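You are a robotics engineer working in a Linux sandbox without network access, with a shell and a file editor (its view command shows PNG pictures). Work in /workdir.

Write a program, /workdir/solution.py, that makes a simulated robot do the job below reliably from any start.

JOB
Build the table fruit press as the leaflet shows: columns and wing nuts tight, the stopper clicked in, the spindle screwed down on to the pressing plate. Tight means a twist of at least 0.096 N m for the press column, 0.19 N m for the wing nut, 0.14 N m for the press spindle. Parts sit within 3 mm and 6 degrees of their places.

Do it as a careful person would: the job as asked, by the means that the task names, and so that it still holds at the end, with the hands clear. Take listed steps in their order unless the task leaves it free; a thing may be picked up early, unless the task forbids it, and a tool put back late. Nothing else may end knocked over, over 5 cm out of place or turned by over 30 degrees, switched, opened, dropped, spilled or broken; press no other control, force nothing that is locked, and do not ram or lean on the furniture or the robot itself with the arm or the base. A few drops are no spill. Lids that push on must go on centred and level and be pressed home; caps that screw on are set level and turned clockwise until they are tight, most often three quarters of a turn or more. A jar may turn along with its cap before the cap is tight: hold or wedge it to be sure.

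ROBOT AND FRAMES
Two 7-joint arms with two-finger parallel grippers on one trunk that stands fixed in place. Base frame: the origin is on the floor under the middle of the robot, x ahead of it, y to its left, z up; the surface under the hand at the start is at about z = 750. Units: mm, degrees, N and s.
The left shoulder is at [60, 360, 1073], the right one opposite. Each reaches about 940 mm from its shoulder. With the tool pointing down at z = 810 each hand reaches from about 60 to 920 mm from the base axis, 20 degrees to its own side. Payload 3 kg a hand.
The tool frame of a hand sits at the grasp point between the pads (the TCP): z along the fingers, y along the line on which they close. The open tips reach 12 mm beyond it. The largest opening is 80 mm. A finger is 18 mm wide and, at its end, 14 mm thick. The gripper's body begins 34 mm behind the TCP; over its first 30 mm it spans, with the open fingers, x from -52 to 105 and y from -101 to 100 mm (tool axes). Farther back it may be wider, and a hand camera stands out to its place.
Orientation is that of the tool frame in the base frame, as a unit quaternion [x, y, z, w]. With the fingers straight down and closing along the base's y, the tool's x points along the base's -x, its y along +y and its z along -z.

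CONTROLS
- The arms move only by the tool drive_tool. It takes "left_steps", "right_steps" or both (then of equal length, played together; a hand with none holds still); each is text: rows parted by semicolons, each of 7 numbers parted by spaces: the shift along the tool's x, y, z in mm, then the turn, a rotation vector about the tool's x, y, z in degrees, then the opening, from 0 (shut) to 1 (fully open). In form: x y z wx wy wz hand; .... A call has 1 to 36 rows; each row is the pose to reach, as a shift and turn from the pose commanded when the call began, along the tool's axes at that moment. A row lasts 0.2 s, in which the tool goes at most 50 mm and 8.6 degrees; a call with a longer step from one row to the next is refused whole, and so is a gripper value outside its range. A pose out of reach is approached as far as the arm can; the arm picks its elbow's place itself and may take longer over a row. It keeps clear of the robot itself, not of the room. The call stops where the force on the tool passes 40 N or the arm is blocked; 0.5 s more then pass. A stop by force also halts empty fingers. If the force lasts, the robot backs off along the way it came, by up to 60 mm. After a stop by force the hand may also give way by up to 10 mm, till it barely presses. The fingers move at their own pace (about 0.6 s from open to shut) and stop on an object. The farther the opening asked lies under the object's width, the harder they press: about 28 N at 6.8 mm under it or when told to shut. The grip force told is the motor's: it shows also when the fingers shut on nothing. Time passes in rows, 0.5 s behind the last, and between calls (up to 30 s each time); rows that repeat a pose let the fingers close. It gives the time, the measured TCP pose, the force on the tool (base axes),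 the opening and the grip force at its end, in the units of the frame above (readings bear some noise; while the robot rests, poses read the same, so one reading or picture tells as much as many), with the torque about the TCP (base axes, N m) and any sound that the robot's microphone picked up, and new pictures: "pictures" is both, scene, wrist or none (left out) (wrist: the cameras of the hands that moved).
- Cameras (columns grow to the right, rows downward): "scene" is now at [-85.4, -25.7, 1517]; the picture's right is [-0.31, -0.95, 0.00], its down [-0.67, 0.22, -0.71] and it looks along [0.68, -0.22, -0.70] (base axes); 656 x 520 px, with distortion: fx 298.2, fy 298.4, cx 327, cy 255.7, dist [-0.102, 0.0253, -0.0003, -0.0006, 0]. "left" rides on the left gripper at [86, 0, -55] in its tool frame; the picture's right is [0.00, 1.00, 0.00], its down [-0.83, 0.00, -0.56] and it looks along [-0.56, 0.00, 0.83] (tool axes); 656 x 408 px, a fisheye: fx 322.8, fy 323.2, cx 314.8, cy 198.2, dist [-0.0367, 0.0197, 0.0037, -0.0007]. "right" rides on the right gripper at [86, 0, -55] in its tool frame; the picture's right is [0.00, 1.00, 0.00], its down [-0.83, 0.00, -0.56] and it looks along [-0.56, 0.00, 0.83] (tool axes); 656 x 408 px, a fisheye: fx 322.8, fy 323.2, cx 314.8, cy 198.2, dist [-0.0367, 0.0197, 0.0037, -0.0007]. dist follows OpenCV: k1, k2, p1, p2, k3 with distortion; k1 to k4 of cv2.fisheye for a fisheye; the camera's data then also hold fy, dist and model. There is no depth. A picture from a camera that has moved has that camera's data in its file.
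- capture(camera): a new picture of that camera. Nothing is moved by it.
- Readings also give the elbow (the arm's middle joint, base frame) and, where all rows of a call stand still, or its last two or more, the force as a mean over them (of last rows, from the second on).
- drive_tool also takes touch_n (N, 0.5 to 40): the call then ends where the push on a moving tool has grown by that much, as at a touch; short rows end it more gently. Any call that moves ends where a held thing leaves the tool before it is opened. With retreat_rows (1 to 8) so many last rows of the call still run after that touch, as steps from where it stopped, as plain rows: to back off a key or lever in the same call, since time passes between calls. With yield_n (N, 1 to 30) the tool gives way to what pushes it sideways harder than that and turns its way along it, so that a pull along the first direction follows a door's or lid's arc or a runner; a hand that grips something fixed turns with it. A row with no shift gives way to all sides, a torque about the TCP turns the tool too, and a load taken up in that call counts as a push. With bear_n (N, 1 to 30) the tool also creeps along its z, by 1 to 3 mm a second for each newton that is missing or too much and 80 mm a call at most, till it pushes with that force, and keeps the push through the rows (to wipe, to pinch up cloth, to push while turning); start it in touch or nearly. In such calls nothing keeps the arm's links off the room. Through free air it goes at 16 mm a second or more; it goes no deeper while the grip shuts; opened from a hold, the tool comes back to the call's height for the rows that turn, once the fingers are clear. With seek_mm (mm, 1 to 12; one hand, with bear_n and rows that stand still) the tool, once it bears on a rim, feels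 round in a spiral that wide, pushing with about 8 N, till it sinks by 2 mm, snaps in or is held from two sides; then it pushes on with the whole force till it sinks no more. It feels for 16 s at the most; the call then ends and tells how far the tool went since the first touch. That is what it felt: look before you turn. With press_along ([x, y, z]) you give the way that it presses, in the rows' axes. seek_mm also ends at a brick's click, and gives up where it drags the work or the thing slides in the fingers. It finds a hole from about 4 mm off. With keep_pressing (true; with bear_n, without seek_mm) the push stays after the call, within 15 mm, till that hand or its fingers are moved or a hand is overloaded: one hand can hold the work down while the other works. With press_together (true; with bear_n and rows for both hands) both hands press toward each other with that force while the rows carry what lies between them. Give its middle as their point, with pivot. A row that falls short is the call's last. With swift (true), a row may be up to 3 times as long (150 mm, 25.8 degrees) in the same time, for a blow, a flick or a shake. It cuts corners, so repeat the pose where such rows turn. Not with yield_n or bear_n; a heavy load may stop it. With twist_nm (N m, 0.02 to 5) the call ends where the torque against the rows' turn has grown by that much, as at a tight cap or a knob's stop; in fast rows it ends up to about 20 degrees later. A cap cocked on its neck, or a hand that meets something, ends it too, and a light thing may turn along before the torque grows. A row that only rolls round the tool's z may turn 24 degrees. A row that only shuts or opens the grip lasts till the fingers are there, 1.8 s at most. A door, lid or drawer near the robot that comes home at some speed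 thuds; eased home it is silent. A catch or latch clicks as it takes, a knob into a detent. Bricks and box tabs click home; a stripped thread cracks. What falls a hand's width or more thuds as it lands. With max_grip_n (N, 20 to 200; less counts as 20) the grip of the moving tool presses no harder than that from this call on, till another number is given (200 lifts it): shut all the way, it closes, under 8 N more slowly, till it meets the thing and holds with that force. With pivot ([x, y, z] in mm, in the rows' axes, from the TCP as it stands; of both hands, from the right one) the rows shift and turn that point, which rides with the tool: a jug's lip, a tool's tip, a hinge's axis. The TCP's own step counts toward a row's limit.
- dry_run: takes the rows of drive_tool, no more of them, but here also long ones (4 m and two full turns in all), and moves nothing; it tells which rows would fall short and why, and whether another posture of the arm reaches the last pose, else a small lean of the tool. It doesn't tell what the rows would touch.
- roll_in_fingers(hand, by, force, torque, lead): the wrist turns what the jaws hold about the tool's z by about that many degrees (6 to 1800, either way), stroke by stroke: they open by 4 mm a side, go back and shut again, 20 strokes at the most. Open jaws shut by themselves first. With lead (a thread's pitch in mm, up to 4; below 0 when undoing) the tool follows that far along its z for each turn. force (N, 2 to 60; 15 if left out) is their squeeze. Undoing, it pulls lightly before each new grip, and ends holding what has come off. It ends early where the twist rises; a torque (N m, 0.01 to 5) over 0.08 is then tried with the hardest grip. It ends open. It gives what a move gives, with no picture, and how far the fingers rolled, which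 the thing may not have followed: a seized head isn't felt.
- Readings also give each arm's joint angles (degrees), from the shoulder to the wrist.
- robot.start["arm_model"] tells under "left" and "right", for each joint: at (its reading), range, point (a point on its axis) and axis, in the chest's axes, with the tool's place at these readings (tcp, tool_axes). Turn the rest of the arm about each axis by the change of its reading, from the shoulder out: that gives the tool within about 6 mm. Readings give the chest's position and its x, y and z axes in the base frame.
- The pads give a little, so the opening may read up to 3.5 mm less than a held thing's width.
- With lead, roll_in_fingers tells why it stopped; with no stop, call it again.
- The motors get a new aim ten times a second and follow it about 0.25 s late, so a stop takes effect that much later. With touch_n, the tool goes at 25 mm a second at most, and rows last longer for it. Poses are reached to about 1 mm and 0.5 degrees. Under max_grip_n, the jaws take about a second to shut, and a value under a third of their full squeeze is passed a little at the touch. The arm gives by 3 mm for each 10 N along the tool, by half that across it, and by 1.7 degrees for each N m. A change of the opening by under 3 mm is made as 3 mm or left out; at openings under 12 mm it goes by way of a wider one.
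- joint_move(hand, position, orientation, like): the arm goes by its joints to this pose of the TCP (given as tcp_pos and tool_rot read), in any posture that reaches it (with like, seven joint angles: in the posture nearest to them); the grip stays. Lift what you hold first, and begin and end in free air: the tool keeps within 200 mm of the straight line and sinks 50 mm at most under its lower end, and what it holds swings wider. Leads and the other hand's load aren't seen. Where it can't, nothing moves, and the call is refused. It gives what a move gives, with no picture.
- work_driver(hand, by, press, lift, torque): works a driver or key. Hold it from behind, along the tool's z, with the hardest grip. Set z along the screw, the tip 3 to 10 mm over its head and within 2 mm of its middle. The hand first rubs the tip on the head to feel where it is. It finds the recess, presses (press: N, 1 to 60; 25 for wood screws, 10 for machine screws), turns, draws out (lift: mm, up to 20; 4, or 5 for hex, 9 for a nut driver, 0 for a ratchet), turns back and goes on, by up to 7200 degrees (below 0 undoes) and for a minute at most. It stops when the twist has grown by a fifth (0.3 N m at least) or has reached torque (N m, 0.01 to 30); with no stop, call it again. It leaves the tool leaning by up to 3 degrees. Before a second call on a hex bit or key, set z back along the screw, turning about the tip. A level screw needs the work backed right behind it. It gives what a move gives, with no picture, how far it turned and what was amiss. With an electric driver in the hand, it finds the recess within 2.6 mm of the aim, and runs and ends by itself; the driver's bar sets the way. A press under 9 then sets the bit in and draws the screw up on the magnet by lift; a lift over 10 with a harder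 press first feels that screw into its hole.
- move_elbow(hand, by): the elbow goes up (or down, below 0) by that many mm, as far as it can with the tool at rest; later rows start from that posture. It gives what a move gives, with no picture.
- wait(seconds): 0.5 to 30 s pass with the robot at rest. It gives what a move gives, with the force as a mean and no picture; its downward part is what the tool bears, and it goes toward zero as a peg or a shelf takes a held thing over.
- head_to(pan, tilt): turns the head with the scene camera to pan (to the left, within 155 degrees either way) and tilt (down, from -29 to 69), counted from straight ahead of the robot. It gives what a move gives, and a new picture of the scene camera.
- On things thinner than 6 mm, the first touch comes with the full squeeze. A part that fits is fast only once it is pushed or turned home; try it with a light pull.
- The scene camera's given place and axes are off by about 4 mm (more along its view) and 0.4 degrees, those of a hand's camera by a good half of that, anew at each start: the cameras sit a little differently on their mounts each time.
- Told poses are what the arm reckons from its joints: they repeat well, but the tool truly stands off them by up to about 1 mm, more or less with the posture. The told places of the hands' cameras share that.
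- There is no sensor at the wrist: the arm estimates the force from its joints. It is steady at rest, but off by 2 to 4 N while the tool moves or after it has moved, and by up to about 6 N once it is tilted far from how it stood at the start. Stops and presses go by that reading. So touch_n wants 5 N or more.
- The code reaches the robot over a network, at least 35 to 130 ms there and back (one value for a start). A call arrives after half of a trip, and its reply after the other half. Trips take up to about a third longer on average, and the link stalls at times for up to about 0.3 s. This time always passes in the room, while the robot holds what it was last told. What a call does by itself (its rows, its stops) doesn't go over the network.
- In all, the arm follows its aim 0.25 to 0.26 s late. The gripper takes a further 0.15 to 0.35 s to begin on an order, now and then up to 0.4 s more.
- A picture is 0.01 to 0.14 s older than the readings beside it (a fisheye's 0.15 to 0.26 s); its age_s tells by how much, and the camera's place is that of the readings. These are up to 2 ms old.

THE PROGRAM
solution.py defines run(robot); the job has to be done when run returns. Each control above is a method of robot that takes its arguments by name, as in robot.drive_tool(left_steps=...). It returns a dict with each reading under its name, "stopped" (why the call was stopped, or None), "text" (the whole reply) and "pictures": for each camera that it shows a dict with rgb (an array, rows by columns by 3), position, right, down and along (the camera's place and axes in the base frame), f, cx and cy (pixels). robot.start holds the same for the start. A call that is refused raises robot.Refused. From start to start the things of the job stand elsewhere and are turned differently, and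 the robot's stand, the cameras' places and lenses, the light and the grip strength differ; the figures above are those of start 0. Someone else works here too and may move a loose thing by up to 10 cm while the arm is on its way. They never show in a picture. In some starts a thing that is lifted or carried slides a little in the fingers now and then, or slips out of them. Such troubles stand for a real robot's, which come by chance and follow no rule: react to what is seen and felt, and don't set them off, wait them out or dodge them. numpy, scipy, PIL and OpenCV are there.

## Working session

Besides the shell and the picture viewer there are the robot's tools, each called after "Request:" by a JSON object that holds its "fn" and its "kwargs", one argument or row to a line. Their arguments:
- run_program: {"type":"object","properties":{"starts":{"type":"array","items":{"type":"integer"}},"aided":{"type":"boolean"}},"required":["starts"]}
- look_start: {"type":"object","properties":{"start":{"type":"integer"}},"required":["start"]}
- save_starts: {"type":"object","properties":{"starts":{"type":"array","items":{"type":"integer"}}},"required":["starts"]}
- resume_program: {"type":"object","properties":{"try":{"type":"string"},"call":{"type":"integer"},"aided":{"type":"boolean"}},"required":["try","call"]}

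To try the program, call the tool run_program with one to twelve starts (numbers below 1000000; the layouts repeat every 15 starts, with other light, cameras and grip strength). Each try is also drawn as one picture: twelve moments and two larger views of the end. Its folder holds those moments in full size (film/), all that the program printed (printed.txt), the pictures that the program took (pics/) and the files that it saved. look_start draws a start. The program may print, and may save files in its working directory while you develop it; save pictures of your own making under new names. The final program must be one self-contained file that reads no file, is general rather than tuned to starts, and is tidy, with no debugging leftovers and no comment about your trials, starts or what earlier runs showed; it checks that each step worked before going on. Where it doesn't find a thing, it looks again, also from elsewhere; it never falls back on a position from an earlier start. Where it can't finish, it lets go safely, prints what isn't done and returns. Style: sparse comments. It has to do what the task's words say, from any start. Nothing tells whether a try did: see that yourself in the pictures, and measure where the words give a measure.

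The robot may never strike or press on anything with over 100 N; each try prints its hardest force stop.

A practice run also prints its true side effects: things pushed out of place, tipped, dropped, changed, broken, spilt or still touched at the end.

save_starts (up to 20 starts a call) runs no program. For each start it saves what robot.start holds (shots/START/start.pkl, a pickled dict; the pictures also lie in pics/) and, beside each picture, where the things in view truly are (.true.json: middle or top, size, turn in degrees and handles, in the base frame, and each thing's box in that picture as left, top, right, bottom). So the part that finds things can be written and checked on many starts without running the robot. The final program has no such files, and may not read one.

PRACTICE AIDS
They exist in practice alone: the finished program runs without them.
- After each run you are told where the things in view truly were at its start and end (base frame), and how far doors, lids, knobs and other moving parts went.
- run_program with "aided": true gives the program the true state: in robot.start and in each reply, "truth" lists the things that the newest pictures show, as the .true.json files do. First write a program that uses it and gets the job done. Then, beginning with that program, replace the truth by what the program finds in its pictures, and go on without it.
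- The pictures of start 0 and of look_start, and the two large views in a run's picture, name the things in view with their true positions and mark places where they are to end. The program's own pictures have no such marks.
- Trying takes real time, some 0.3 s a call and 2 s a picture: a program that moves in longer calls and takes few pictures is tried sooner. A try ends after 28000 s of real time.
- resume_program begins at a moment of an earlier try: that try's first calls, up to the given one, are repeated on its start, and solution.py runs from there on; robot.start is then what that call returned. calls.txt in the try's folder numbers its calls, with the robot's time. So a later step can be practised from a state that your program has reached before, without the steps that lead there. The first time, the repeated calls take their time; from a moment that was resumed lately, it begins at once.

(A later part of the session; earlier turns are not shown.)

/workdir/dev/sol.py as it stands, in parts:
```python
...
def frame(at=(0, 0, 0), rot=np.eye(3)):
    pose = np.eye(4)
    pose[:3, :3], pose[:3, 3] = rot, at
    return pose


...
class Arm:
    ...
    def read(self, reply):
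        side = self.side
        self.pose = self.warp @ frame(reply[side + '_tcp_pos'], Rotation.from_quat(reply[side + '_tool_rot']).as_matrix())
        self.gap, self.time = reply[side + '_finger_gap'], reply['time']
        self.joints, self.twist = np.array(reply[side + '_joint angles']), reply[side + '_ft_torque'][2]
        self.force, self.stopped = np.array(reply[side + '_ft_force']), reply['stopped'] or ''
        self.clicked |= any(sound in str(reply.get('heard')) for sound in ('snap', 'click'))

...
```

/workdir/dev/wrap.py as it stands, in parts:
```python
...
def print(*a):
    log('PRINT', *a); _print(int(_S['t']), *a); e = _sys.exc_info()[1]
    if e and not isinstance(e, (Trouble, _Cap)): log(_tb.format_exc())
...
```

```bash
cd /workdir && sed -n 1700,2130p dev/sol.py
```

```text
        """Brings the open fingers to a pose; for a low grip, down to just over the ground."""
        arm.move(tool @ frame(-24 * Z))
        if arm.feel((tool - arm.pose)[:3, 3], 7):
            if norm((tool - arm.pose)[:3, 3]) > 2.5:
                arm.shun(tool)
                raise Trouble('the fingers met something')
            arm.shift(0.7 * Z)
        elif grasp.short and Relief(self.fixed).rise(carry(tool, tips(grasp.opening))) > -3.5:
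            arm.shift((0.2 if arm.feel(-7 * Z, step=2.5) else 7) * Z)

    def see_load(self, arm, goal, price):
        """Looks whether the part has slid in the fingers, and where its goal is; tells how much that changed."""
        view, host, shape = arm.view(), goal.host, arm.load.shape
        before = (host.pose @ goal.local - arm.pose @ arm.hold)[:3, 3]
        by_its_stud = shape is COLUMN and arm.gap < 12
        sinks = np.arange(7, 38, 0.5) if by_its_stud else np.arange(-1.5, 13.1, 0.5)
        pose = slid(shape, arm.pose @ arm.first_hold, arm.pose @ frame(3 * Z), view, self.things(), sinks, price)
        arm.hold = inverse(arm.pose) @ pose
        if goal.depth:
            host.pose = fit(host.shape, host.first_pose, [view], self.things(host) + [Thing(shape, pose)],
                            (1.5, 1.5, 0.01, 0.01, 0.01, 0.7), host.pose, (6, 4, 3, 2), most=600)
        return norm((host.pose @ goal.local - pose)[:3, 3] - before)

    @staticmethod
    def above(arm, goal, height, aside=(0, 0)):
        """The tool pose that holds the part this high over its goal."""
        return moved(goal.host.pose @ goal.local @ frame((*aside, 0)), height * Z) @ inverse(arm.hold)

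    @staticmethod
    def left_to_go(arm, goal):
        return (arm.pose @ arm.hold - goal.host.pose @ goal.local)[2, 3]

    @staticmethod
    def seek(arm):
        """Feels round for the way in; where it finds it tells how the part lies in the fingers."""
        before = arm.pose
        arm.bear(8, seek_mm=3)
        back = (before - arm.pose)[:3, 3]
        if back[2] > 3:
            arm.first_hold = inverse(before) @ moved(before @ arm.first_hold, back * [1, 1, 0])

    def enter(self, arm, goal):
        """Lowers the part into its goal, feeling for the way in; tells whether it went in."""
        kind = arm.load.kind
        if not goal.depth:
            arm.move(self.above(arm, goal, 6))
            return arm.feel(-22 * Z, step=3)
        pecks = {STOPPER: SPIRAL, SLAT: PECKS}.get(kind.shape)
        height, sill, rim = goal.depth + 3, min(0.6 * goal.depth, goal.depth - 3.5), 0
        for aside in pecks or PECKS[:1] * 2:
            arm.align(self.above(arm, goal, height, aside), arm.hold[:3, 3])
            touched = arm.feel(-(height + 6) * Z, step=3 if kind.shape is STOPPER else 4.5)
            if touched and not pecks and sill < self.left_to_go(arm, goal) < goal.depth + 6:
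                rim = self.left_to_go(arm, goal)
                self.seek(arm)
            left = self.left_to_go(arm, goal)
            if left < -3 or left > goal.depth + 10:
                break
            if touched and left < sill + 2 * (left < rim - 3):
                if kind.shape is STOPPER and goal.host is self.base:
                    arm.feel(-8 * Z, 20, 3)
                elif left > 1.5:
                    arm.feel(-(left + 4) * Z, 10)
                return True
            rim = max(rim, left)
            height = 2.5 + (max(left, goal.depth) if kind.shape is STOPPER else left)
        return False

    def put(self, arm, goal):
        cloud = carry(goal.host.pose @ goal.local, arm.load.shape.points)
        low = goal.depth + 10
        high = max(low, Relief(self.things()).rise(cloud, 9) + 10) + 25 * (arm.load.shape is COLUMN)
        self.travel(arm, self.above(arm, goal, high), 0, [self.above(arm, goal, 0)])
        for price, slack in ((0.09, 4.5), (0.04, 4.5), (0.02, np.inf)):
            for _ in range(4):
                change = self.see_load(arm, goal, price)
                if change < 2.5 and self.left_to_go(arm, goal) < low + 15:
                    break
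                if change > 2.5:
                    arm.move(self.above(arm, goal, max(low, self.left_to_go(arm, goal))), rest=2)
                else:
                    arm.move(self.above(arm, goal, self.left_to_go(arm, goal)))
                    if not arm.move(self.above(arm, goal, low), rest=2):
                        raise Trouble('it caught on the way down')
            if self.enter(arm, goal) and (not goal.depth or self.left_to_go(arm, goal) < slack):
                return
            back = self.above(arm, goal, max(low, self.left_to_go(arm, goal) + 4))
            arm.move(moved(back, (arm.aim - back)[:3, 3] * [1, 1, 0]), rest=2)
        raise Trouble('it does not go in')

    def let_go(self, arm, goal=None):
        part = arm.load
        part.pose = goal.host.pose @ goal.local if goal and goal.depth else arm.pose @ arm.hold
        part.in_stand = bool(goal and goal.depth and goal.host is self.board)
        arm.load = None
        arm.fingers(arm.grasp.opening)
        self.back_off(arm)

    @staticmethod
    def back_off(arm):
        arm.move(arm.in_reach(arm.aim @ BACK), rest=2)

    def transfer(self, part, leg):
        arm, goal = leg.arm, leg.goal
        self.pick(part, leg)
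        part.hints.append(goal.host.pose @ goal.local)
        self.put(arm, goal)
        part.hints = []
        if goal.host is self.base:
            part.seat = goal
            if part.kind.thread:
                return self.screw(arm, part)
        self.let_go(arm, goal)

    # Fastening

    def screw(self, arm, part, turned=0):
        """Turns a part that sits on its thread, stroke by stroke, till it is tight.

        The wrist reads twists roughly, so what they exceed a loose part's by is summed up as `proof`.
        A smooth part, which only slips when it is overturned, needs more of that until it has had all its turns.
        """
        thread, seat = part.kind.thread, self.base.pose @ part.seat.local
        grip = seat[:3, 3] + (part.kind.grips[0].point[2] + 3.3) * Z
        arm.load, part.pose = None, arm.pose @ arm.hold
        off = arm.pose[:3, 3] - grip + thread.sunk(turned) * Z
        if tilt(arm.aim @ frame(rot=DOWN)) > 1.5 or norm(off[:2]) > 1.5 or off[2] > 4:
            arm.fingers(thread.opening)
            arm.move(upright(grip - thread.sunk(turned) * Z, arm.split(arm.aim)[6]))
        for _ in range(45):
            before = arm.posture(arm.aim)[2]
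            room = before + thread.stroke / 2
            if room < 25:
                self.wind_back(arm, part, grip - thread.sunk(turned) * Z)
                continue
            late = part.proof > 0 or turned + room > thread.degrees - 330
            angle = 10 if part.proof and not part.kind.rounded else room - 7 * late
            twists = self.stroke(arm, thread, angle, thread.sunk(turned + angle) - thread.sunk(turned), late)
            turned += before - arm.posture(arm.aim)[2]
            missed = arm.gap < part.kind.grips[0].width - 3
            arm.fingers(thread.opening)
            part.pose = frame(seat[:3, 3] - thread.sunk(turned) * Z, turn(Z, bearing((arm.pose @ arm.hold)[:3, 0])))
            if twists and not missed:
                twist = np.mean([thread.limit if twist is None else twist - arm.twist for twist in twists])
                part.proof = max(0, part.proof + twist - thread.loose)
            part.fast = part.proof > (0.8 if part.kind.rounded and turned < thread.degrees else 0.2)
            if part.fast or missed or turned > thread.degrees + 1100:
                break
        self.back_off(arm)
        if not part.fast:
            raise Trouble('it does not get tight')

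    @staticmethod
    def stroke(arm, thread, angle, sink, late):
        """Grips and turns. Late in the thread, or after a stop, a slow bit follows.

        Gives the twists read then, with None for a stop at the limit.
        """
        poses = [arm.aim] * (3 if arm.opening else 0) + arm.rolled(arm.aim, angle, sink, 15 if late else 23.5)
        free = arm.drive(poses, [0] * len(poses), 8, swift=True, twist_nm=thread.limit)
        if not free and not any(word in arm.stopped for word in ('torque', 'twist')):
            raise Trouble('the hand was stopped while it turned')
        if free and not late:
            return []
        twists = [None] if not free else [arm.twist] if angle > 40 else []
        arm.drive(arm.rolled(arm.aim, 7, 0, 2.5), [0] * 3, 8, twist_nm=0.8)
        return twists + [arm.twist]

    @staticmethod
    def wind_back(arm, part, grip):
        thread = part.kind.thread
        if not arm.opening:
            arm.fingers(thread.opening)
        back = thread.stroke / 2 - arm.posture(arm.aim)[2] if part.kind.rounded else thread.stroke
        poses = arm.rolled(arm.aim, -back, 0, 23.5)
        end = upright(grip, arm.split(poses[-1])[6])
        poses = [moved(pose, thread.lift * Z) for pose in [arm.aim] * 2 + poses + [end]] if thread.lift else poses[:-1]
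        if not arm.drive(poses + [end], [thread.opening] * (len(poses) + 1), 8, swift=True):
            raise Trouble('the hand was stopped while it went back')

    def best_hand(self, part, at, yaws, opening):
        """The best placed arm, if any, and its pose for fingers that point down at a part."""
        relief = Relief(self.things(part))
        tools = np.array([upright(at, yaw) for yaw in yaws])
        checks = [(tips(opening), 2, 1, np.inf), (BODY, 9, 5, np.inf)]
        costs = np.array([charge(strain(arm, tools, relief, 35), tools, relief, checks)
                          + abs(arm.posture(tools)[2] - arm.posture(arm.aim)[2]) / 400
                          + norm(arm.pose[:3, 3] - at) / 300 for arm in self.arms])
        side, yaw = np.unravel_index(costs.argmin(), costs.shape)
        return self.arms[side] if costs.min() < np.inf else None, tools[yaw]

    def reach_for(self, part, at, yaws, opening):
        arm, tool = self.best_hand(part, at, yaws, opening)
        if not arm:
            raise Trouble('no hand gets at it')
        self.travel(arm, tool @ frame(-22 * Z), opening)
        return arm, tool

    def screw_on(self, part):
        """Takes up a part again that is on its thread but not yet tight."""
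        seat = self.base.pose @ part.seat.local
        at = np.r_[seat[:2, 3], part.pose[2, 3] + part.kind.grips[0].point[2] + 3.3]
        yaws = bearing(part.pose[:3, 0]) + np.arange(0, 360, 15 if part.kind.rounded else 180)
        arm, tool = self.reach_for(part, at, yaws, part.kind.thread.opening)
        if arm.feel((tool - arm.pose)[:3, 3], 7):
            raise Trouble('the fingers met something')
        arm.hold = inverse(arm.pose) @ part.pose
        self.screw(arm, part, part.kind.thread.degrees * np.clip((seat - part.pose)[2, 3] / part.kind.thread.travel, 0, 1))

    def click_in(self, part):
        """Presses on the stopper with the shut fingers, harder and harder, till it clicks."""
        top = carry(self.base.pose @ part.seat.local, 38.4 * Z)
        arm, tool = self.reach_for(part, top + 12 * Z, range(0, 360, 15), 0)
        arm.feel((tool - arm.pose)[:3, 3] - 6 * Z, 7)
        for newtons in (14, 22, 30):
            if not arm.clicked:
                arm.bear(newtons)
        if not arm.clicked:
            arm.shift(-6 * Z, step=1)
        arm.aim = arm.pose
        self.back_off(arm)
        arm.fingers(60)
        part.proof += 1
        part.fast = arm.clicked or part.proof > 2
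        if not part.fast:
            part.seat = None
            raise Trouble('no click was heard')

    # Seeing it through

    def advance(self, part):
        """Does the next thing that a part needs."""
        if not part.seat:
            self.make_ready(part)
        if not part.seat:
            for arm in self.arms:
                arm.clicked = False
            leg = self.plan(part)
            self.transfer(part, leg) if leg else self.clear_round(part)
        while part.seat and not part.done:
            part.fast |= part.shape is STOPPER and any(arm.clicked for arm in self.arms)
            ready = part.fast or not (part.kind.thread or part.shape is STOPPER)
            if self.confirm(part, ready):
                part.done = ready
                if not ready:
                    self.screw_on(part) if part.kind.thread else self.click_in(part)
                continue
            part.fast, part.proof = False, 0
            if not self.sits(part, part.seat, False) or not part.kind.thread:
                part.seat = None
            raise Trouble('it does not sit right')

    def make_ready(self, part):
        """Finds a loose part. A nut that lies on one wing is tipped on to both, where it can be gripped safely."""
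        if not part.in_stand:
            self.find(part)
        for _ in range(3):
            if not on_one_wing(part):
                return
            out = heading(bearing(part.pose[:3, 2]))
            arm, tool = self.best_hand(part, part.middle + 18.5 * out + 8.2 * Z, bearing(out) + np.array([0, 180]), 22)
            if not arm:
                return
            self.travel(arm, tool @ BACK, 22)
            arm.move(moved(tool, 14 * Z - 7 * out), rest=2)
            arm.feel(8.5 * out - 17 * Z, 5, 2.5)
            self.back_off(arm)
            part.pose = spun(part.pose, X, 34 * np.sign(part.pose[2, 1]), NUT.middle)
            self.find(part)

    def confirm(self, part, home):
        """Whether a part sits in its seat, as seen from where the hand is or, in doubt, from two more sides."""
        arm = min(self.arms, key=lambda one: norm(one.pose[:3, 3] - part.middle))
        views, pose = [arm.view()], part.pose
        if self.inspect(part, views) and self.sits(part, part.seat, home):
            return True
        part.pose = pose
        views += self.look(part.middle, 2, 170, earlier=views)
        return self.inspect(part, views) and self.sits(part, part.seat, home)

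    def within_reach(self, part, *gone):
        rest = self.things(part, *gone)
        return route(self.arms, part, self.base, self.board, rest, rest)

    def clear_round(self, part):
        """Moves away a loose part that keeps the hands from this one, or slides this one out, or opens the ring of slats."""
        loose = [other for other in self.parts if other is not part and other.pose is not None and not other.seat]
        for other in sorted(loose, key=lambda one: norm(one.middle - part.middle) - one.shape.radius)[:4]:
            if self.within_reach(part, other):
                return self.set_aside(other, away_from=part.middle)
        way = draw_out(self.arms, part, Relief(self.things(part)))
        self.drag(part, *way) if way else self.open_ring(part)

    def open_ring(self, part):
        """Takes out as few slats as give a hand room to get at a part, and moves that part."""
        slats = [slat for slat in self.of_kind('slat') if slat.done and not self.of_kind('hoop')[0].seat]
        if not slats or not self.within_reach(part, *slats):
            raise Trouble('no hand gets at it')
        for slat in sorted(slats, key=lambda one: norm(one.middle - part.middle)):
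            if self.within_reach(part, *(one for one in slats if one is not slat)):
                slats.remove(slat)
        for slat in slats:
            slat.seat, slat.done, slat.in_stand = None, False, True
            self.set_aside(slat)
        for _ in range(3):
            if part.pose is None or norm((part.middle - self.base.middle)[:2]) < 110:
                self.attempt(self.set_aside, part)

    def drag(self, part, arm, start, end):
        self.travel(arm, start @ BACK, 0, [start, end])
        arm.shun(start)
        arm.move(moved(start, 8 * Z))
        arm.feel(-14 * Z, step=2.5)
        arm.bear(6, end[:3, 3] - start[:3, 3])
        arm.aim = arm.pose
        arm.shift(8 * Z)
        self.back_off(arm)
        part.hints, part.pose = [part.pose], moved(part.pose, (end - start)[:3, 3])

    def set_aside(self, part, **options):
        self.make_ready(part)
        leg = self.plan(part, direct=False, **options)
        if not leg:
            raise Trouble('the %s can not be moved' % part.kind.name)
        self.transfer(part, leg)

    def make_room(self):
        """Lays parts down elsewhere that no hand would get at once the press has grown."""
        built = []
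        for part in self.parts:
            if part.pose is not None and part.shape not in (COLUMN, SLAT):
                later = self.fixed + built + [one for one in self.parts[len(built) + 1:] if one.pose is not None]
                for _ in range(3):
                    leg = route(self.arms, part, self.base, self.board, later, later)
                    if not built or leg and leg.cost < 19 and not on_one_wing(part):
                        break
                    self.attempt(self.set_aside, part, later=later)
                    if part.pose is None:
                        break
            seats = places(part.kind, self.base, part.kind.seats, built)
            built.append(Thing(part.shape, self.base.pose @ seats[0].local))

    def attempt(self, step, part, **options):
        """Tries a step; after trouble the hands are left empty and clear."""
        try:
            step(part, **options)
        except Exception as trouble:
            print('%s: %s' % (part.kind.name, trouble))
            part.in_stand = False
            for arm in self.arms:
                self.free_hand(arm)

    def free_hand(self, arm):
        for put_away in (self.lay_down, functools.partial(self.lay_down, in_stand=False), self.lower_here):
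            part = arm.load
            try:
                if part:
                    arm.check_load()
                    put_away(arm)
            except Dropped:
                part.last_seen, arm.load = carry(arm.pose @ arm.hold, part.shape.middle), None
                part.last_seen[2] = min(part.last_seen[2], Relief(self.things()).height(part.last_seen, 5) + 15)
            except Exception as trouble:
                print('%s, while laying it down: %s' % (part.kind.name, trouble))
        if arm.pose[2, 3] < 1050:
            arm.aim = arm.pose
            arm.fingers(min(80, arm.gap + 14) if arm.opening == 0 else arm.opening)
            self.back_off(arm)

    def lower_here(self, arm):
        arm.aim = arm.pose
        arm.feel(-max(1, 3 - Relief(self.fixed).rise(carry(arm.pose @ arm.hold, arm.load.shape.points))) * Z)
        self.let_go(arm)

    def lay_down(self, arm, in_stand=True):
        """Puts what a hand holds where it can be taken up again."""
        kind, things = arm.load.kind, self.things()
        relief, down = Relief(things), downward(arm.load.hints[0])
        goals = stands(kind, self.board, things) if in_stand else []
        for rest, _ in kind.rests:
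            rest = nearest_rest(kind, rest, down)
            bare = sorted(spots(kind, rest, self.board, relief, arm.pose[:3, 3]), key=lambda goal: goal.cost)
            goals += [goal._replace(cost=goal.cost + 3) for goal in leaning(kind, bare[:1000], down)]
        poses = np.array([goal.host.pose @ goal.local for goal in goals])
        costs = prices(arm, [arm.grasp], poses, True, relief, 30)[0] + [goal.cost for goal in goals]
        if not np.isfinite(costs.min()):
            raise Trouble('there is no room for it')
        goal = goals[costs.argmin()]
        self.put(arm, goal)
        self.let_go(arm, goal)

    def mount(self):
        """Mounts the parts kind by kind; one that gives trouble waits till the others of its kind are in."""
        while todo := [part for part in self.parts if not part.done]:
            part = min((part for part in todo if part.kind is todo[0].kind), key=lambda one: one.tries // 3)
            if part.tries == 12 or max(arm.time for arm in self.arms) > PATIENCE:
                raise Trouble('the %s could not be mounted' % part.kind.name)
            part.tries += 1
            self.attempt(self.advance, part)

    def review(self):
        """A last look at the whole press. The hoop hides and holds the slats."""
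        views = self.look(carry(self.base.pose, 110 * Z), 4, 230)
        for part in self.parts:
            if part.shape is not SLAT and self.inspect(part, views):
                part.done = self.sits(part, part.seat, False)


def run(robot):
    job = Job(robot)
    try:
        job.take_stock()
        job.make_room()
        job.mount()
        job.review()
    except Exception as trouble:
        print('Stopped:', trouble)
    for arm in job.arms:
        try:
            job.park(arm)
        except (Trouble, robot.Refused) as trouble:
            print('Not parked:', trouble)
    undone = [part.kind.name for part in job.parts if not part.done] if job.parts else list(KINDS)
    print('Not done: ' + ', '.join(undone) if undone else 'The press is built.')
```

```bash
cd /workdir && python3 - <<'E'
import ast,re,collections
src=open('dev/sol.py').read()
t=ast.parse(src)
defs=[]
for n in ast.walk(t):
    if isinstance(n,(ast.FunctionDef,ast.ClassDef)): defs.append(n.name)
for n in t.body:
    if isinstance(n,ast.Assign):
        for tg in n.targets:
            for m in ast.walk(tg):
                if isinstance(m,ast.Name): defs.append(m.id)
    if isinstance(n,(ast.Import,ast.ImportFrom)):
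        for a in n.names: defs.append(a.asname or a.name)
for d in defs:
    if len(re.findall(r'\b'+re.escape(d)+r'\b',src))<2: print('unused',d)
# unused locals / args
for f in ast.walk(t):
    if isinstance(f,ast.FunctionDef):
        st=set(); ld=set()
        for n in ast.walk(f):
            if isinstance(n,ast.Name):
                (st if isinstance(n.ctx,ast.Store) else ld).add(n.id)
        args={a.arg for a in f.args.args}
        for v in (st|args)-ld-{'_','self'}: print('unused local',f.name,v)
# attributes stored but never loaded
st=collections.Counter(); ld=collections.Counter()
for n in ast.walk(t):
    if isinstance(n,ast.Attribute):
        (st if isinstance(n.ctx,ast.Store) else ld)[n.attr]+=1
print([a for a in st if not ld[a]])
print(max(len(l) for l in src.splitlines()), sum(len(l)>130 for l in src.splitlines()))
print(re.findall(r'(?i)\b(?:start \d|trial|run \d|debug|todo:|truth|open\()',src))
E
ls src; grep -n "Rows count" -A6 src/10_motion.py
```

```text
unused run
[]
129 0
[]
10_motion.py
20_shapes.py
30_vision.py
35_world.py
40_plan.py
50_job.py
120:    """One arm. Rows count from the commanded pose, so that pose is tracked as `aim`.
121-
122-    `load` is the part in the fingers and `hold` its pose in the tool's frame. `lens` is the camera's mounting error,
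123-    and `warp` makes this arm's readings agree with the other's.
124-    `shunned` are tool poses that went wrong, each with what it costs to go near it again.
125-    """
126-
```

```bash
cd /workdir && python3 - <<'E'
p='src/10_motion.py'
s=open(p).read()
old='''    `load` is the part in the fingers and `hold` its pose in the tool's frame. `lens` is the camera's mounting error,
    and `warp` makes this arm's readings agree with the other's.
    `shunned` are tool poses that went wrong, each with what it costs to go near it again.
'''
new='''    `load` is the part in the fingers and `hold` its pose in the tool's frame. `lens` is the camera's mounting error,
    and `warp` makes this arm's readings agree with the other's. `shunned` are tool poses that went wrong, each with
    what it costs to go near it again.
'''
assert old in s
open(p,'w').write(s.replace(old,new))
E
sh build.sh && cp dev/sol.py solution.py && python3 -c "import ast;ast.parse(open('solution.py').read())" && tail -20 solution.py && cp -r src src_run036
```

```text
            if part.shape is not SLAT and self.inspect(part, views):
                part.done = self.sits(part, part.seat, False)


def run(robot):
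    job = Job(robot)
    try:
        job.take_stock()
        job.make_room()
        job.mount()
        job.review()
    except Exception as trouble:
        print('Stopped:', trouble)
    for arm in job.arms:
        try:
            job.park(arm)
        except (Trouble, robot.Refused) as trouble:
            print('Not parked:', trouble)
    undone = [part.kind.name for part in job.parts if not part.done] if job.parts else list(KINDS)
    print('Not done: ' + ', '.join(undone) if undone else 'The press is built.')
```

Request:
{"fn": "run_program", "kwargs": {
  "starts": [600,601,602,603,604,605,606,607,608,609,610,611]
}}

```text
start 600: the program ran to its end; ended at 1086 s after 724 calls; force stops 0; side effects: none; picture: runs/036_start600/film.png
truly, at the start (base frame, mm): basket slat middle [552.0, 162.0, 808.0], turned 0.0 degrees; basket slat middle [552.0, 116.0, 808.0], turned 0.0 degrees; basket slat middle [552.0, 70.0, 808.0], turned 0.0 degrees; basket slat middle [552.0, 24.0, 808.0], turned 0.0 degrees; basket slat middle [552.0, -22.0, 808.0], turned 0.0 degrees; basket slat middle [608.0, 162.0, 808.0], turned 0.0 degrees; basket slat middle [608.0, 116.0, 808.0], turned 0.0 degrees; basket slat middle [608.0, 70.0, 808.0], turned 0.0 degrees; basket slat middle [608.0, 24.0, 808.0], turned 0.0 degrees; basket slat middle [608.0, -22.0, 808.0], turned 0.0 degrees; basket hoop middle [763.0, 124.0, 771.0], turned -133.0 degrees; pressing plate middle [792.0, -420.0, 811.0], turned -8.0 degrees; cross bar middle [780.0, -210.0, 783.0], turned -90.0 degrees; drain stopper middle [513.0, -365.0, 770.0], turned -148.0 degrees; press column middle [615.0, -400.0, 825.0], turned -90.0 degrees; press column middle [680.0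, -400.0, 825.0], turned -90.0 degrees
truly, at the end (base frame, mm): basket slat middle [580.0, -211.0, 828.0], turned -1.0 degrees; basket slat middle [670.0, -182.0, 828.0], turned 36.0 degrees; basket slat middle [670.0, -240.0, 828.0], turned -36.0 degrees; basket slat middle [645.0, -164.0, 828.0], turned -108.0 degrees; basket slat middle [614.0, -258.0, 828.0], turned 72.0 degrees; basket slat middle [589.0, -182.0, 828.0], turned -36.0 degrees; basket slat middle [679.0, -211.0, 828.0], turned 0.0 degrees; basket slat middle [589.0, -241.0, 828.0], turned -144.0 degrees; basket slat middle [645.0, -258.0, 828.0], turned -72.0 degrees; basket slat middle [614.0, -164.0, 828.0], turned 108.0 degrees; basket hoop middle [630.0, -212.0, 864.0], turned -90.0 degrees; pressing plate middle [630.0, -211.0, 835.0], turned 10.0 degrees; cross bar middle [630.0, -211.0, 907.0], turned -90.0 degrees; drain stopper middle [559.0, -211.0, 799.0], turned 15.0 degrees; press column middle [630.0, -316.0, 862.0], turned -90.0 degrees; press column middle [630.0, -106.0, 862.0], turned -74.0 degrees
nut: it left the fingers
The press is built.

start 601: the program ran to its end; ended at 1037 s after 709 calls; force stops 0; side effects: none; picture: runs/036_start601/film.png
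truly, at the start (base frame, mm): basket slat middle [552.0, 312.0, 808.0], turned 0.0 degrees; basket slat middle [552.0, 266.0, 808.0], turned 0.0 degrees; basket slat middle [552.0, 220.0, 808.0], turned 0.0 degrees; basket slat middle [552.0, 174.0, 808.0], turned 0.0 degrees; basket slat middle [552.0, 128.0, 808.0], turned 0.0 degrees; basket slat middle [608.0, 312.0, 808.0], turned 0.0 degrees; basket slat middle [608.0, 266.0, 808.0], turned 0.0 degrees; basket slat middle [608.0, 220.0, 808.0], turned 0.0 degrees; basket slat middle [608.0, 174.0, 808.0], turned 0.0 degrees; basket slat middle [608.0, 128.0, 808.0], turned 0.0 degrees; basket hoop middle [816.0, 263.0, 771.0], turned -120.0 degrees; pressing plate middle [699.0, -492.0, 807.0], turned 157.0 degrees; cross bar middle [780.0, -60.0, 783.0], turned -90.0 degrees; drain stopper middle [802.0, -231.0, 770.0], turned -19.0 degrees; press column middle [615.0, -250.0, 825.0], turned -90.0 degrees; press column middle [680.0, -250.0, 825.0], turned -90.0 degrees
truly, at the end (base frame, mm): basket slat middle [680.0, -61.0, 828.0], turned 0.0 degrees; basket slat middle [671.0, -90.0, 828.0], turned -36.0 degrees; basket slat middle [671.0, -31.0, 828.0], turned 36.0 degrees; basket slat middle [646.0, -13.0, 828.0], turned 72.0 degrees; basket slat middle [615.0, -13.0, 828.0], turned -72.0 degrees; basket slat middle [581.0, -61.0, 828.0], turned 0.0 degrees; basket slat middle [590.0, -90.0, 828.0], turned 36.0 degrees; basket slat middle [590.0, -32.0, 828.0], turned 144.0 degrees; basket slat middle [615.0, -108.0, 828.0], turned -108.0 degrees; basket slat middle [646.0, -108.0, 828.0], turned -72.0 degrees; basket hoop middle [631.0, -61.0, 864.0], turned -90.0 degrees; pressing plate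 middle [631.0, -62.0, 835.0], turned 153.0 degrees; cross bar middle [631.0, -60.0, 907.0], turned -90.0 degrees; drain stopper middle [560.0, -61.0, 799.0], turned 162.0 degrees; press column middle [631.0, -166.0, 862.0], turned -74.0 degrees; press column middle [630.0, 44.0, 862.0], turned -74.0 degrees
The press is built.

start 602: the program ran to its end; ended at 1092 s after 789 calls; force stops 0; side effects: none; picture: runs/036_start602/film.png
truly, at the start (base frame, mm): basket slat middle [552.0, 262.0, 808.0], turned 0.0 degrees; basket slat middle [552.0, 216.0, 808.0], turned 0.0 degrees; basket slat middle [552.0, 170.0, 808.0], turned 0.0 degrees; basket slat middle [552.0, 124.0, 808.0], turned 0.0 degrees; basket slat middle [552.0, 78.0, 808.0], turned 0.0 degrees; basket slat middle [608.0, 262.0, 808.0], turned 0.0 degrees; basket slat middle [608.0, 216.0, 808.0], turned 0.0 degrees; basket slat middle [608.0, 170.0, 808.0], turned 0.0 degrees; basket slat middle [608.0, 124.0, 808.0], turned 0.0 degrees; basket slat middle [608.0, 78.0, 808.0], turned 0.0 degrees; basket hoop middle [790.0, 272.0, 769.0], turned -134.0 degrees; pressing plate middle [643.0, -485.0, 811.0], turned -165.0 degrees; cross bar middle [780.0, -110.0, 783.0], turned -90.0 degrees; drain stopper middle [725.0, -318.0, 770.0], turned 26.0 degrees; press column middle [615.0, -300.0, 825.0], turned -90.0 degrees; press column middle [680.0, -300.0, 825.0], turned -90.0 degrees
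truly, at the end (base frame, mm): basket slat middle [590.0, -140.0, 828.0], turned 36.0 degrees; basket slat middle [590.0, -82.0, 828.0], turned 144.0 degrees; basket slat middle [615.0, -63.0, 828.0], turned 108.0 degrees; basket slat middle [615.0, -158.0, 828.0], turned 72.0 degrees; basket slat middle [646.0, -158.0, 828.0], turned -72.0 degrees; basket slat middle [581.0, -111.0, 828.0], turned 0.0 degrees; basket slat middle [680.0, -111.0, 828.0], turned 0.0 degrees; basket slat middle [670.0, -140.0, 828.0], turned -36.0 degrees; basket slat middle [646.0, -64.0, 828.0], turned 72.0 degrees; basket slat middle [670.0, -82.0, 828.0], turned -144.0 degrees; basket hoop middle [631.0, -111.0, 864.0], turned -90.0 degrees; pressing plate middle [631.0, -112.0, 835.0], turned -144.0 degrees; cross bar middle [631.0, -110.0, 907.0], turned -90.0 degrees; drain stopper middle [559.0, -111.0, 799.0], turned 151.0 degrees; press column middle [630.0, -216.0, 862.0], turned -75.0 degrees; press column middle [630.0, -6.0, 862.0], turned -74.0 degrees
The press is built.

start 603: the program ran to its end; ended at 1296 s after 842 calls; force stops 0; side effects: none; picture: runs/036_start603/film.png
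truly, at the start (base frame, mm): basket slat middle [552.0, 212.0, 808.0], turned 0.0 degrees; basket slat middle [552.0, 166.0, 808.0], turned 0.0 degrees; basket slat middle [552.0, 120.0, 808.0], turned 0.0 degrees; basket slat middle [552.0, 74.0, 808.0], turned 0.0 degrees; basket slat middle [552.0, 28.0, 808.0], turned 0.0 degrees; basket slat middle [608.0, 212.0, 808.0], turned 0.0 degrees; basket slat middle [608.0, 166.0, 808.0], turned 0.0 degrees; basket slat middle [608.0, 120.0, 808.0], turned 0.0 degrees; basket slat middle [608.0, 74.0, 808.0], turned 0.0 degrees; basket slat middle [608.0, 28.0, 808.0], turned 0.0 degrees; basket hoop middle [792.0, 123.0, 771.0], turned 2.0 degrees; pressing plate middle [747.0, -505.0, 811.0], turned -152.0 degrees; cross bar middle [780.0, -160.0, 783.0], turned -90.0 degrees; drain stopper middle [806.0, -318.0, 770.0], turned 50.0 degrees; press column middle [615.0, -350.0, 825.0], turned -90.0 degrees; press column middle [680.0, -350.0, 825.0], turned -90.0 degrees
truly, at the end (base frame, mm): basket slat middle [589.0, -190.0, 828.0], turned 36.0 degrees; basket slat middle [669.0, -131.0, 828.0], turned 36.0 degrees; basket slat middle [669.0, -190.0, 828.0], turned -36.0 degrees; basket slat middle [614.0, -113.0, 828.0], turned 108.0 degrees; basket slat middle [614.0, -208.0, 828.0], turned -108.0 degrees; basket slat middle [579.0, -160.0, 828.0], turned 0.0 degrees; basket slat middle [679.0, -161.0, 828.0], turned 0.0 degrees; basket slat middle [589.0, -131.0, 828.0], turned -36.0 degrees; basket slat middle [644.0, -208.0, 828.0], turned -72.0 degrees; basket slat middle [645.0, -113.0, 828.0], turned -108.0 degrees; basket hoop middle [630.0, -161.0, 864.0], turned 91.0 degrees; pressing plate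 middle [629.0, -159.0, 835.0], turned -131.0 degrees; cross bar middle [628.0, -160.0, 907.0], turned -90.0 degrees; drain stopper middle [558.0, -160.0, 799.0], turned 86.0 degrees; press column middle [629.0, -55.0, 862.0], turned -60.0 degrees; press column middle [629.0, -265.0, 862.0], turned -75.0 degrees
plate: it left the fingers
nut: it left the fingers
spindle: it left the fingers
The press is built.

start 604: the program ran to its end; ended at 1259 s after 882 calls; force stops 0; side effects: none; picture: runs/036_start604/film.png
truly, at the start (base frame, mm): basket slat middle [552.0, 162.0, 808.0], turned 0.0 degrees; basket slat middle [552.0, 116.0, 808.0], turned 0.0 degrees; basket slat middle [552.0, 70.0, 808.0], turned 0.0 degrees; basket slat middle [552.0, 24.0, 808.0], turned 0.0 degrees; basket slat middle [552.0, -22.0, 808.0], turned 0.0 degrees; basket slat middle [608.0, 162.0, 808.0], turned 0.0 degrees; basket slat middle [608.0, 116.0, 808.0], turned 0.0 degrees; basket slat middle [608.0, 70.0, 808.0], turned 0.0 degrees; basket slat middle [608.0, 24.0, 808.0], turned 0.0 degrees; basket slat middle [608.0, -22.0, 808.0], turned 0.0 degrees; basket hoop middle [802.0, 165.0, 769.0], turned -39.0 degrees; pressing plate middle [720.0, -584.0, 811.0], turned 60.0 degrees; cross bar middle [780.0, -210.0, 783.0], turned -90.0 degrees; drain stopper middle [512.0, -139.0, 770.0], turned -137.0 degrees; press column middle [615.0, -400.0, 825.0], turned -90.0 degrees; press column middle [680.0, -400.0, 825.0], turned -90.0 degrees
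truly, at the end (base frame, mm): basket slat middle [579.0, -211.0, 828.0], turned 0.0 degrees; basket slat middle [668.0, -182.0, 829.0], turned 36.0 degrees; basket slat middle [668.0, -240.0, 829.0], turned -36.0 degrees; basket slat middle [644.0, -164.0, 829.0], turned -108.0 degrees; basket slat middle [613.0, -258.0, 828.0], turned 72.0 degrees; basket slat middle [588.0, -182.0, 828.0], turned -36.0 degrees; basket slat middle [677.0, -211.0, 829.0], turned 0.0 degrees; basket slat middle [588.0, -241.0, 828.0], turned -144.0 degrees; basket slat middle [644.0, -259.0, 828.0], turned -72.0 degrees; basket slat middle [613.0, -164.0, 828.0], turned 108.0 degrees; basket hoop middle [625.0, -212.0, 865.0], turned -89.0 degrees; pressing plate middle [629.0, -210.0, 835.0], turned 91.0 degrees; cross bar middle [629.0, -212.0, 907.0], turned -90.0 degrees; drain stopper middle [558.0, -211.0, 799.0], turned -78.0 degrees; press column middle [629.0, -316.0, 862.0], turned -90.0 degrees; press column middle [629.0, -106.0, 862.0], turned -75.0 degrees
stopper: it left the fingers
stopper: it left the fingers
stopper: the fingers met something
stopper: the fingers met something
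slat: it left the fingers
The press is built.

start 605: the program ran to its end; ended at 1199 s after 774 calls; force stops 0; side effects: none; picture: runs/036_start605/film.png
truly, at the start (base frame, mm): basket slat middle [652.0, 212.0, 808.0], turned 0.0 degrees; basket slat middle [652.0, 166.0, 808.0], turned 0.0 degrees; basket slat middle [652.0, 120.0, 808.0], turned 0.0 degrees; basket slat middle [652.0, 74.0, 808.0], turned 0.0 degrees; basket slat middle [652.0, 28.0, 808.0], turned 0.0 degrees; basket slat middle [708.0, 212.0, 808.0], turned 0.0 degrees; basket slat middle [708.0, 166.0, 808.0], turned 0.0 degrees; basket slat middle [708.0, 120.0, 808.0], turned 0.0 degrees; basket slat middle [708.0, 74.0, 808.0], turned 0.0 degrees; basket slat middle [708.0, 28.0, 808.0], turned 0.0 degrees; basket hoop middle [827.0, 233.0, 771.0], turned 142.0 degrees; pressing plate middle [911.0, -512.0, 811.0], turned -164.0 degrees; cross bar middle [880.0, -160.0, 783.0], turned -90.0 degrees; drain stopper middle [751.0, -529.0, 770.0], turned -110.0 degrees; press column middle [715.0, -350.0, 825.0], turned -90.0 degrees; press column middle [780.0, -350.0, 825.0], turned -90.0 degrees
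truly, at the end (base frame, mm): basket slat middle [688.0, -191.0, 828.0], turned 36.0 degrees; basket slat middle [689.0, -132.0, 828.0], turned -36.0 degrees; basket slat middle [769.0, -132.0, 828.0], turned 36.0 degrees; basket slat middle [769.0, -190.0, 828.0], turned -36.0 degrees; basket slat middle [745.0, -114.0, 828.0], turned -108.0 degrees; basket slat middle [679.0, -161.0, 828.0], turned 0.0 degrees; basket slat middle [713.0, -114.0, 828.0], turned -72.0 degrees; basket slat middle [779.0, -161.0, 828.0], turned 0.0 degrees; basket slat middle [744.0, -209.0, 828.0], turned -72.0 degrees; basket slat middle [714.0, -208.0, 828.0], turned 72.0 degrees; basket hoop middle [729.0, -162.0, 864.0], turned 90.0 degrees; pressing plate middle [729.0, -162.0, 835.0], turned 101.0 degrees; cross bar middle [729.0, -162.0, 907.0], turned -90.0 degrees; drain stopper middle [658.0, -161.0, 799.0], turned 135.0 degrees; press column middle [729.0, -56.0, 862.0], turned -60.0 degrees; press column middle [729.0, -266.0, 862.0], turned -70.0 degrees
The press is built.

start 606: the program ran to its end; ended at 1413 s after 856 calls; force stops 1, the hardest at 40 N; side effects: none; picture: runs/036_start606/film.png
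truly, at the start (base frame, mm): basket slat middle [552.0, 262.0, 808.0], turned 0.0 degrees; basket slat middle [552.0, 216.0, 808.0], turned 0.0 degrees; basket slat middle [552.0, 170.0, 808.0], turned 0.0 degrees; basket slat middle [552.0, 124.0, 808.0], turned 0.0 degrees; basket slat middle [552.0, 78.0, 808.0], turned 0.0 degrees; basket slat middle [608.0, 262.0, 808.0], turned 0.0 degrees; basket slat middle [608.0, 216.0, 808.0], turned 0.0 degrees; basket slat middle [608.0, 170.0, 808.0], turned 0.0 degrees; basket slat middle [608.0, 124.0, 808.0], turned 0.0 degrees; basket slat middle [608.0, 78.0, 808.0], turned 0.0 degrees; basket hoop middle [782.0, 284.0, 769.0], turned 29.0 degrees; pressing plate middle [798.0, -396.0, 811.0], turned 123.0 degrees; cross bar middle [780.0, -110.0, 783.0], turned -90.0 degrees; drain stopper middle [766.0, -589.0, 758.0], turned 132.0 degrees; press column middle [615.0, -300.0, 825.0], turned -90.0 degrees; press column middle [680.0, -300.0, 825.0], turned -90.0 degrees
truly, at the end (base frame, mm): basket slat middle [679.0, -110.0, 828.0], turned 0.0 degrees; basket slat middle [669.0, -81.0, 828.0], turned 36.0 degrees; basket slat middle [644.0, -158.0, 828.0], turned 108.0 degrees; basket slat middle [613.0, -158.0, 828.0], turned -108.0 degrees; basket slat middle [644.0, -63.0, 828.0], turned 72.0 degrees; basket slat middle [579.0, -110.0, 828.0], turned 0.0 degrees; basket slat middle [589.0, -140.0, 828.0], turned 36.0 degrees; basket slat middle [588.0, -81.0, 828.0], turned -36.0 degrees; basket slat middle [669.0, -140.0, 828.0], turned -36.0 degrees; basket slat middle [613.0, -63.0, 828.0], turned 108.0 degrees; basket hoop middle [629.0, -110.0, 864.0], turned 90.0 degrees; pressing plate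 middle [629.0, -110.0, 835.0], turned 150.0 degrees; cross bar middle [630.0, -111.0, 907.0], turned -90.0 degrees; drain stopper middle [558.0, -110.0, 799.0], turned -47.0 degrees; press column middle [629.0, -215.0, 862.0], turned -75.0 degrees; press column middle [629.0, -5.0, 862.0], turned -75.0 degrees
slat: it left the fingers
slat: the fingers met something
The press is built.

start 607: the program ran to its end; ended at 1126 s after 777 calls; force stops 0; side effects: none; picture: runs/036_start607/film.png
truly, at the start (base frame, mm): basket slat middle [552.0, 312.0, 808.0], turned 0.0 degrees; basket slat middle [552.0, 266.0, 808.0], turned 0.0 degrees; basket slat middle [552.0, 220.0, 808.0], turned 0.0 degrees; basket slat middle [552.0, 174.0, 808.0], turned 0.0 degrees; basket slat middle [552.0, 128.0, 808.0], turned 0.0 degrees; basket slat middle [608.0, 312.0, 808.0], turned 0.0 degrees; basket slat middle [608.0, 266.0, 808.0], turned 0.0 degrees; basket slat middle [608.0, 220.0, 808.0], turned 0.0 degrees; basket slat middle [608.0, 174.0, 808.0], turned 0.0 degrees; basket slat middle [608.0, 128.0, 808.0], turned 0.0 degrees; basket hoop middle [737.0, 219.0, 771.0], turned -44.0 degrees; pressing plate middle [723.0, -430.0, 811.0], turned -177.0 degrees; cross bar middle [780.0, -60.0, 783.0], turned -90.0 degrees; drain stopper middle [722.0, -284.0, 770.0], turned -7.0 degrees; press column middle [615.0, -250.0, 825.0], turned -90.0 degrees; press column middle [680.0, -250.0, 825.0], turned -90.0 degrees
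truly, at the end (base frame, mm): basket slat middle [680.0, -61.0, 828.0], turned 0.0 degrees; basket slat middle [670.0, -90.0, 828.0], turned -36.0 degrees; basket slat middle [670.0, -32.0, 828.0], turned 36.0 degrees; basket slat middle [614.0, -14.0, 828.0], turned -72.0 degrees; basket slat middle [645.0, -14.0, 828.0], turned 72.0 degrees; basket slat middle [580.0, -61.0, 828.0], turned 0.0 degrees; basket slat middle [589.0, -90.0, 828.0], turned 36.0 degrees; basket slat middle [589.0, -32.0, 828.0], turned 144.0 degrees; basket slat middle [645.0, -108.0, 828.0], turned -71.0 degrees; basket slat middle [614.0, -109.0, 828.0], turned 72.0 degrees; basket hoop middle [630.0, -61.0, 864.0], turned 90.0 degrees; pressing plate middle [630.0, -63.0, 835.0], turned -149.0 degrees; cross bar middle [631.0, -61.0, 907.0], turned -90.0 degrees; drain stopper middle [559.0, -61.0, 799.0], turned 16.0 degrees; press column middle [630.0, -166.0, 862.0], turned -75.0 degrees; press column middle [630.0, 44.0, 862.0], turned -89.0 degrees
bar: it left the fingers
bar: it left the fingers
The press is built.

start 608: the program ran to its end; ended at 1022 s after 704 calls; force stops 0; side effects: none; picture: runs/036_start608/film.png
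truly, at the start (base frame, mm): basket slat middle [552.0, 262.0, 808.0], turned 0.0 degrees; basket slat middle [552.0, 216.0, 808.0], turned 0.0 degrees; basket slat middle [552.0, 170.0, 808.0], turned 0.0 degrees; basket slat middle [552.0, 124.0, 808.0], turned 0.0 degrees; basket slat middle [552.0, 78.0, 808.0], turned 0.0 degrees; basket slat middle [608.0, 262.0, 808.0], turned 0.0 degrees; basket slat middle [608.0, 216.0, 808.0], turned 0.0 degrees; basket slat middle [608.0, 170.0, 808.0], turned 0.0 degrees; basket slat middle [608.0, 124.0, 808.0], turned 0.0 degrees; basket slat middle [608.0, 78.0, 808.0], turned 0.0 degrees; basket hoop middle [727.0, 159.0, 771.0], turned -173.0 degrees; pressing plate middle [715.0, -435.0, 811.0], turned -90.0 degrees; cross bar middle [780.0, -110.0, 783.0], turned -90.0 degrees; drain stopper middle [722.0, -273.0, 770.0], turned 26.0 degrees; press column middle [615.0, -300.0, 825.0], turned -90.0 degrees; press column middle [680.0, -300.0, 825.0], turned -90.0 degrees
truly, at the end (base frame, mm): basket slat middle [680.0, -111.0, 828.0], turned 0.0 degrees; basket slat middle [671.0, -81.0, 828.0], turned 36.0 degrees; basket slat middle [671.0, -140.0, 828.0], turned -36.0 degrees; basket slat middle [615.0, -63.0, 828.0], turned 108.0 degrees; basket slat middle [615.0, -158.0, 828.0], turned -108.0 degrees; basket slat middle [581.0, -111.0, 828.0], turned 0.0 degrees; basket slat middle [590.0, -140.0, 828.0], turned 36.0 degrees; basket slat middle [590.0, -81.0, 828.0], turned -36.0 degrees; basket slat middle [646.0, -158.0, 828.0], turned -72.0 degrees; basket slat middle [646.0, -63.0, 828.0], turned -108.0 degrees; basket hoop middle [631.0, -111.0, 864.0], turned 90.0 degrees; pressing plate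 middle [631.0, -112.0, 835.0], turned -61.0 degrees; cross bar middle [632.0, -111.0, 907.0], turned -90.0 degrees; drain stopper middle [560.0, -111.0, 799.0], turned -14.0 degrees; press column middle [631.0, -216.0, 862.0], turned -75.0 degrees; press column middle [631.0, -6.0, 862.0], turned -74.0 degrees
The press is built.

start 609: the program ran to its end; ended at 1258 s after 778 calls; force stops 0; side effects: none; picture: runs/036_start609/film.png
truly, at the start (base frame, mm): basket slat middle [552.0, 212.0, 808.0], turned 0.0 degrees; basket slat middle [552.0, 166.0, 808.0], turned 0.0 degrees; basket slat middle [552.0, 120.0, 808.0], turned 0.0 degrees; basket slat middle [552.0, 74.0, 808.0], turned 0.0 degrees; basket slat middle [552.0, 28.0, 808.0], turned 0.0 degrees; basket slat middle [608.0, 212.0, 808.0], turned 0.0 degrees; basket slat middle [608.0, 166.0, 808.0], turned 0.0 degrees; basket slat middle [608.0, 120.0, 808.0], turned 0.0 degrees; basket slat middle [608.0, 74.0, 808.0], turned 0.0 degrees; basket slat middle [608.0, 28.0, 808.0], turned 0.0 degrees; basket hoop middle [690.0, 173.0, 771.0], turned 0.0 degrees; pressing plate middle [650.0, -592.0, 807.0], turned 13.0 degrees; cross bar middle [780.0, -160.0, 783.0], turned -90.0 degrees; drain stopper middle [510.0, -454.0, 770.0], turned -146.0 degrees; press column middle [615.0, -350.0, 825.0], turned -90.0 degrees; press column middle [680.0, -350.0, 825.0], turned -90.0 degrees
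truly, at the end (base frame, mm): basket slat middle [589.0, -190.0, 828.0], turned 36.0 degrees; basket slat middle [589.0, -131.0, 828.0], turned -37.0 degrees; basket slat middle [669.0, -190.0, 828.0], turned -36.0 degrees; basket slat middle [614.0, -113.0, 828.0], turned -72.0 degrees; basket slat middle [644.0, -113.0, 828.0], turned 72.0 degrees; basket slat middle [579.0, -160.0, 828.0], turned 0.0 degrees; basket slat middle [679.0, -160.0, 828.0], turned 0.0 degrees; basket slat middle [670.0, -131.0, 828.0], turned 36.0 degrees; basket slat middle [644.0, -208.0, 828.0], turned -72.0 degrees; basket slat middle [614.0, -208.0, 828.0], turned 72.0 degrees; basket hoop middle [629.0, -161.0, 864.0], turned -90.0 degrees; pressing plate middle [630.0, -160.0, 835.0], turned 7.0 degrees; cross bar middle [628.0, -161.0, 907.0], turned -90.0 degrees; drain stopper middle [558.0, -160.0, 799.0], turned -178.0 degrees; press column middle [629.0, -55.0, 862.0], turned -60.0 degrees; press column middle [629.0, -265.0, 862.0], turned -75.0 degrees
nut: it is no longer where it was
The press is built.

start 610: the program ran to its end; ended at 1138 s after 750 calls; force stops 0; side effects: none; picture: runs/036_start610/film.png
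truly, at the start (base frame, mm): basket slat middle [552.0, 312.0, 808.0], turned 0.0 degrees; basket slat middle [552.0, 266.0, 808.0], turned 0.0 degrees; basket slat middle [552.0, 220.0, 808.0], turned 0.0 degrees; basket slat middle [552.0, 174.0, 808.0], turned 0.0 degrees; basket slat middle [552.0, 128.0, 808.0], turned 0.0 degrees; basket slat middle [608.0, 312.0, 808.0], turned 0.0 degrees; basket slat middle [608.0, 266.0, 808.0], turned 0.0 degrees; basket slat middle [608.0, 220.0, 808.0], turned 0.0 degrees; basket slat middle [608.0, 174.0, 808.0], turned 0.0 degrees; basket slat middle [608.0, 128.0, 808.0], turned 0.0 degrees; basket hoop middle [756.0, 310.0, 771.0], turned 47.0 degrees; pressing plate middle [777.0, -326.0, 811.0], turned 8.0 degrees; cross bar middle [780.0, -60.0, 783.0], turned -90.0 degrees; drain stopper middle [473.0, -429.0, 758.0], turned -162.0 degrees; press column middle [615.0, -250.0, 825.0], turned -90.0 degrees; press column middle [680.0, -250.0, 825.0], turned -90.0 degrees
truly, at the end (base frame, mm): basket slat middle [680.0, -61.0, 828.0], turned 0.0 degrees; basket slat middle [670.0, -90.0, 828.0], turned -36.0 degrees; basket slat middle [614.0, -109.0, 828.0], turned -108.0 degrees; basket slat middle [614.0, -13.0, 828.0], turned -72.0 degrees; basket slat middle [670.0, -32.0, 828.0], turned 36.0 degrees; basket slat middle [580.0, -61.0, 828.0], turned 0.0 degrees; basket slat middle [589.0, -90.0, 828.0], turned 36.0 degrees; basket slat middle [589.0, -31.0, 828.0], turned 144.0 degrees; basket slat middle [645.0, -14.0, 828.0], turned 72.0 degrees; basket slat middle [645.0, -109.0, 828.0], turned -72.0 degrees; basket hoop middle [631.0, -61.0, 864.0], turned 90.0 degrees; pressing plate middle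 [629.0, -61.0, 835.0], turned 24.0 degrees; cross bar middle [631.0, -62.0, 907.0], turned -90.0 degrees; drain stopper middle [559.0, -61.0, 799.0], turned 142.0 degrees; press column middle [630.0, -166.0, 862.0], turned -75.0 degrees; press column middle [630.0, 44.0, 862.0], turned -75.0 degrees
slat: it left the fingers
The press is built.

start 611: the program ran to its end; ended at 1136 s after 711 calls; force stops 1, the hardest at 40 N; side effects: none; picture: runs/036_start611/film.png
truly, at the start (base frame, mm): basket slat middle [552.0, 262.0, 808.0], turned 0.0 degrees; basket slat middle [552.0, 216.0, 808.0], turned 0.0 degrees; basket slat middle [552.0, 170.0, 808.0], turned 0.0 degrees; basket slat middle [552.0, 124.0, 808.0], turned 0.0 degrees; basket slat middle [552.0, 78.0, 808.0], turned 0.0 degrees; basket slat middle [608.0, 262.0, 808.0], turned 0.0 degrees; basket slat middle [608.0, 216.0, 808.0], turned 0.0 degrees; basket slat middle [608.0, 170.0, 808.0], turned 0.0 degrees; basket slat middle [608.0, 124.0, 808.0], turned 0.0 degrees; basket slat middle [608.0, 78.0, 808.0], turned 0.0 degrees; basket hoop middle [825.0, 237.0, 771.0], turned -124.0 degrees; pressing plate middle [723.0, -419.0, 811.0], turned -151.0 degrees; cross bar middle [780.0, -110.0, 783.0], turned -90.0 degrees; drain stopper middle [587.0, -544.0, 758.0], turned -58.0 degrees; press column middle [615.0, -300.0, 825.0], turned -90.0 degrees; press column middle [680.0, -300.0, 825.0], turned -90.0 degrees
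truly, at the end (base frame, mm): basket slat middle [591.0, -140.0, 828.0], turned 36.0 degrees; basket slat middle [616.0, -62.0, 828.0], turned 108.0 degrees; basket slat middle [672.0, -139.0, 828.0], turned -36.0 degrees; basket slat middle [647.0, -63.0, 828.0], turned 72.0 degrees; basket slat middle [647.0, -158.0, 828.0], turned -72.0 degrees; basket slat middle [582.0, -110.0, 828.0], turned 0.0 degrees; basket slat middle [681.0, -110.0, 828.0], turned 0.0 degrees; basket slat middle [591.0, -81.0, 828.0], turned 144.0 degrees; basket slat middle [616.0, -158.0, 828.0], turned -109.0 degrees; basket slat middle [672.0, -81.0, 828.0], turned -144.0 degrees; basket hoop middle [632.0, -110.0, 864.0], turned -90.0 degrees; pressing plate middle [632.0, -111.0, 835.0], turned -135.0 degrees; cross bar middle [632.0, -111.0, 907.0], turned -90.0 degrees; drain stopper middle [560.0, -110.0, 799.0], turned 165.0 degrees; press column middle [631.0, -215.0, 862.0], turned -75.0 degrees; press column middle [631.0, -5.0, 862.0], turned -67.0 degrees
The press is built.
```

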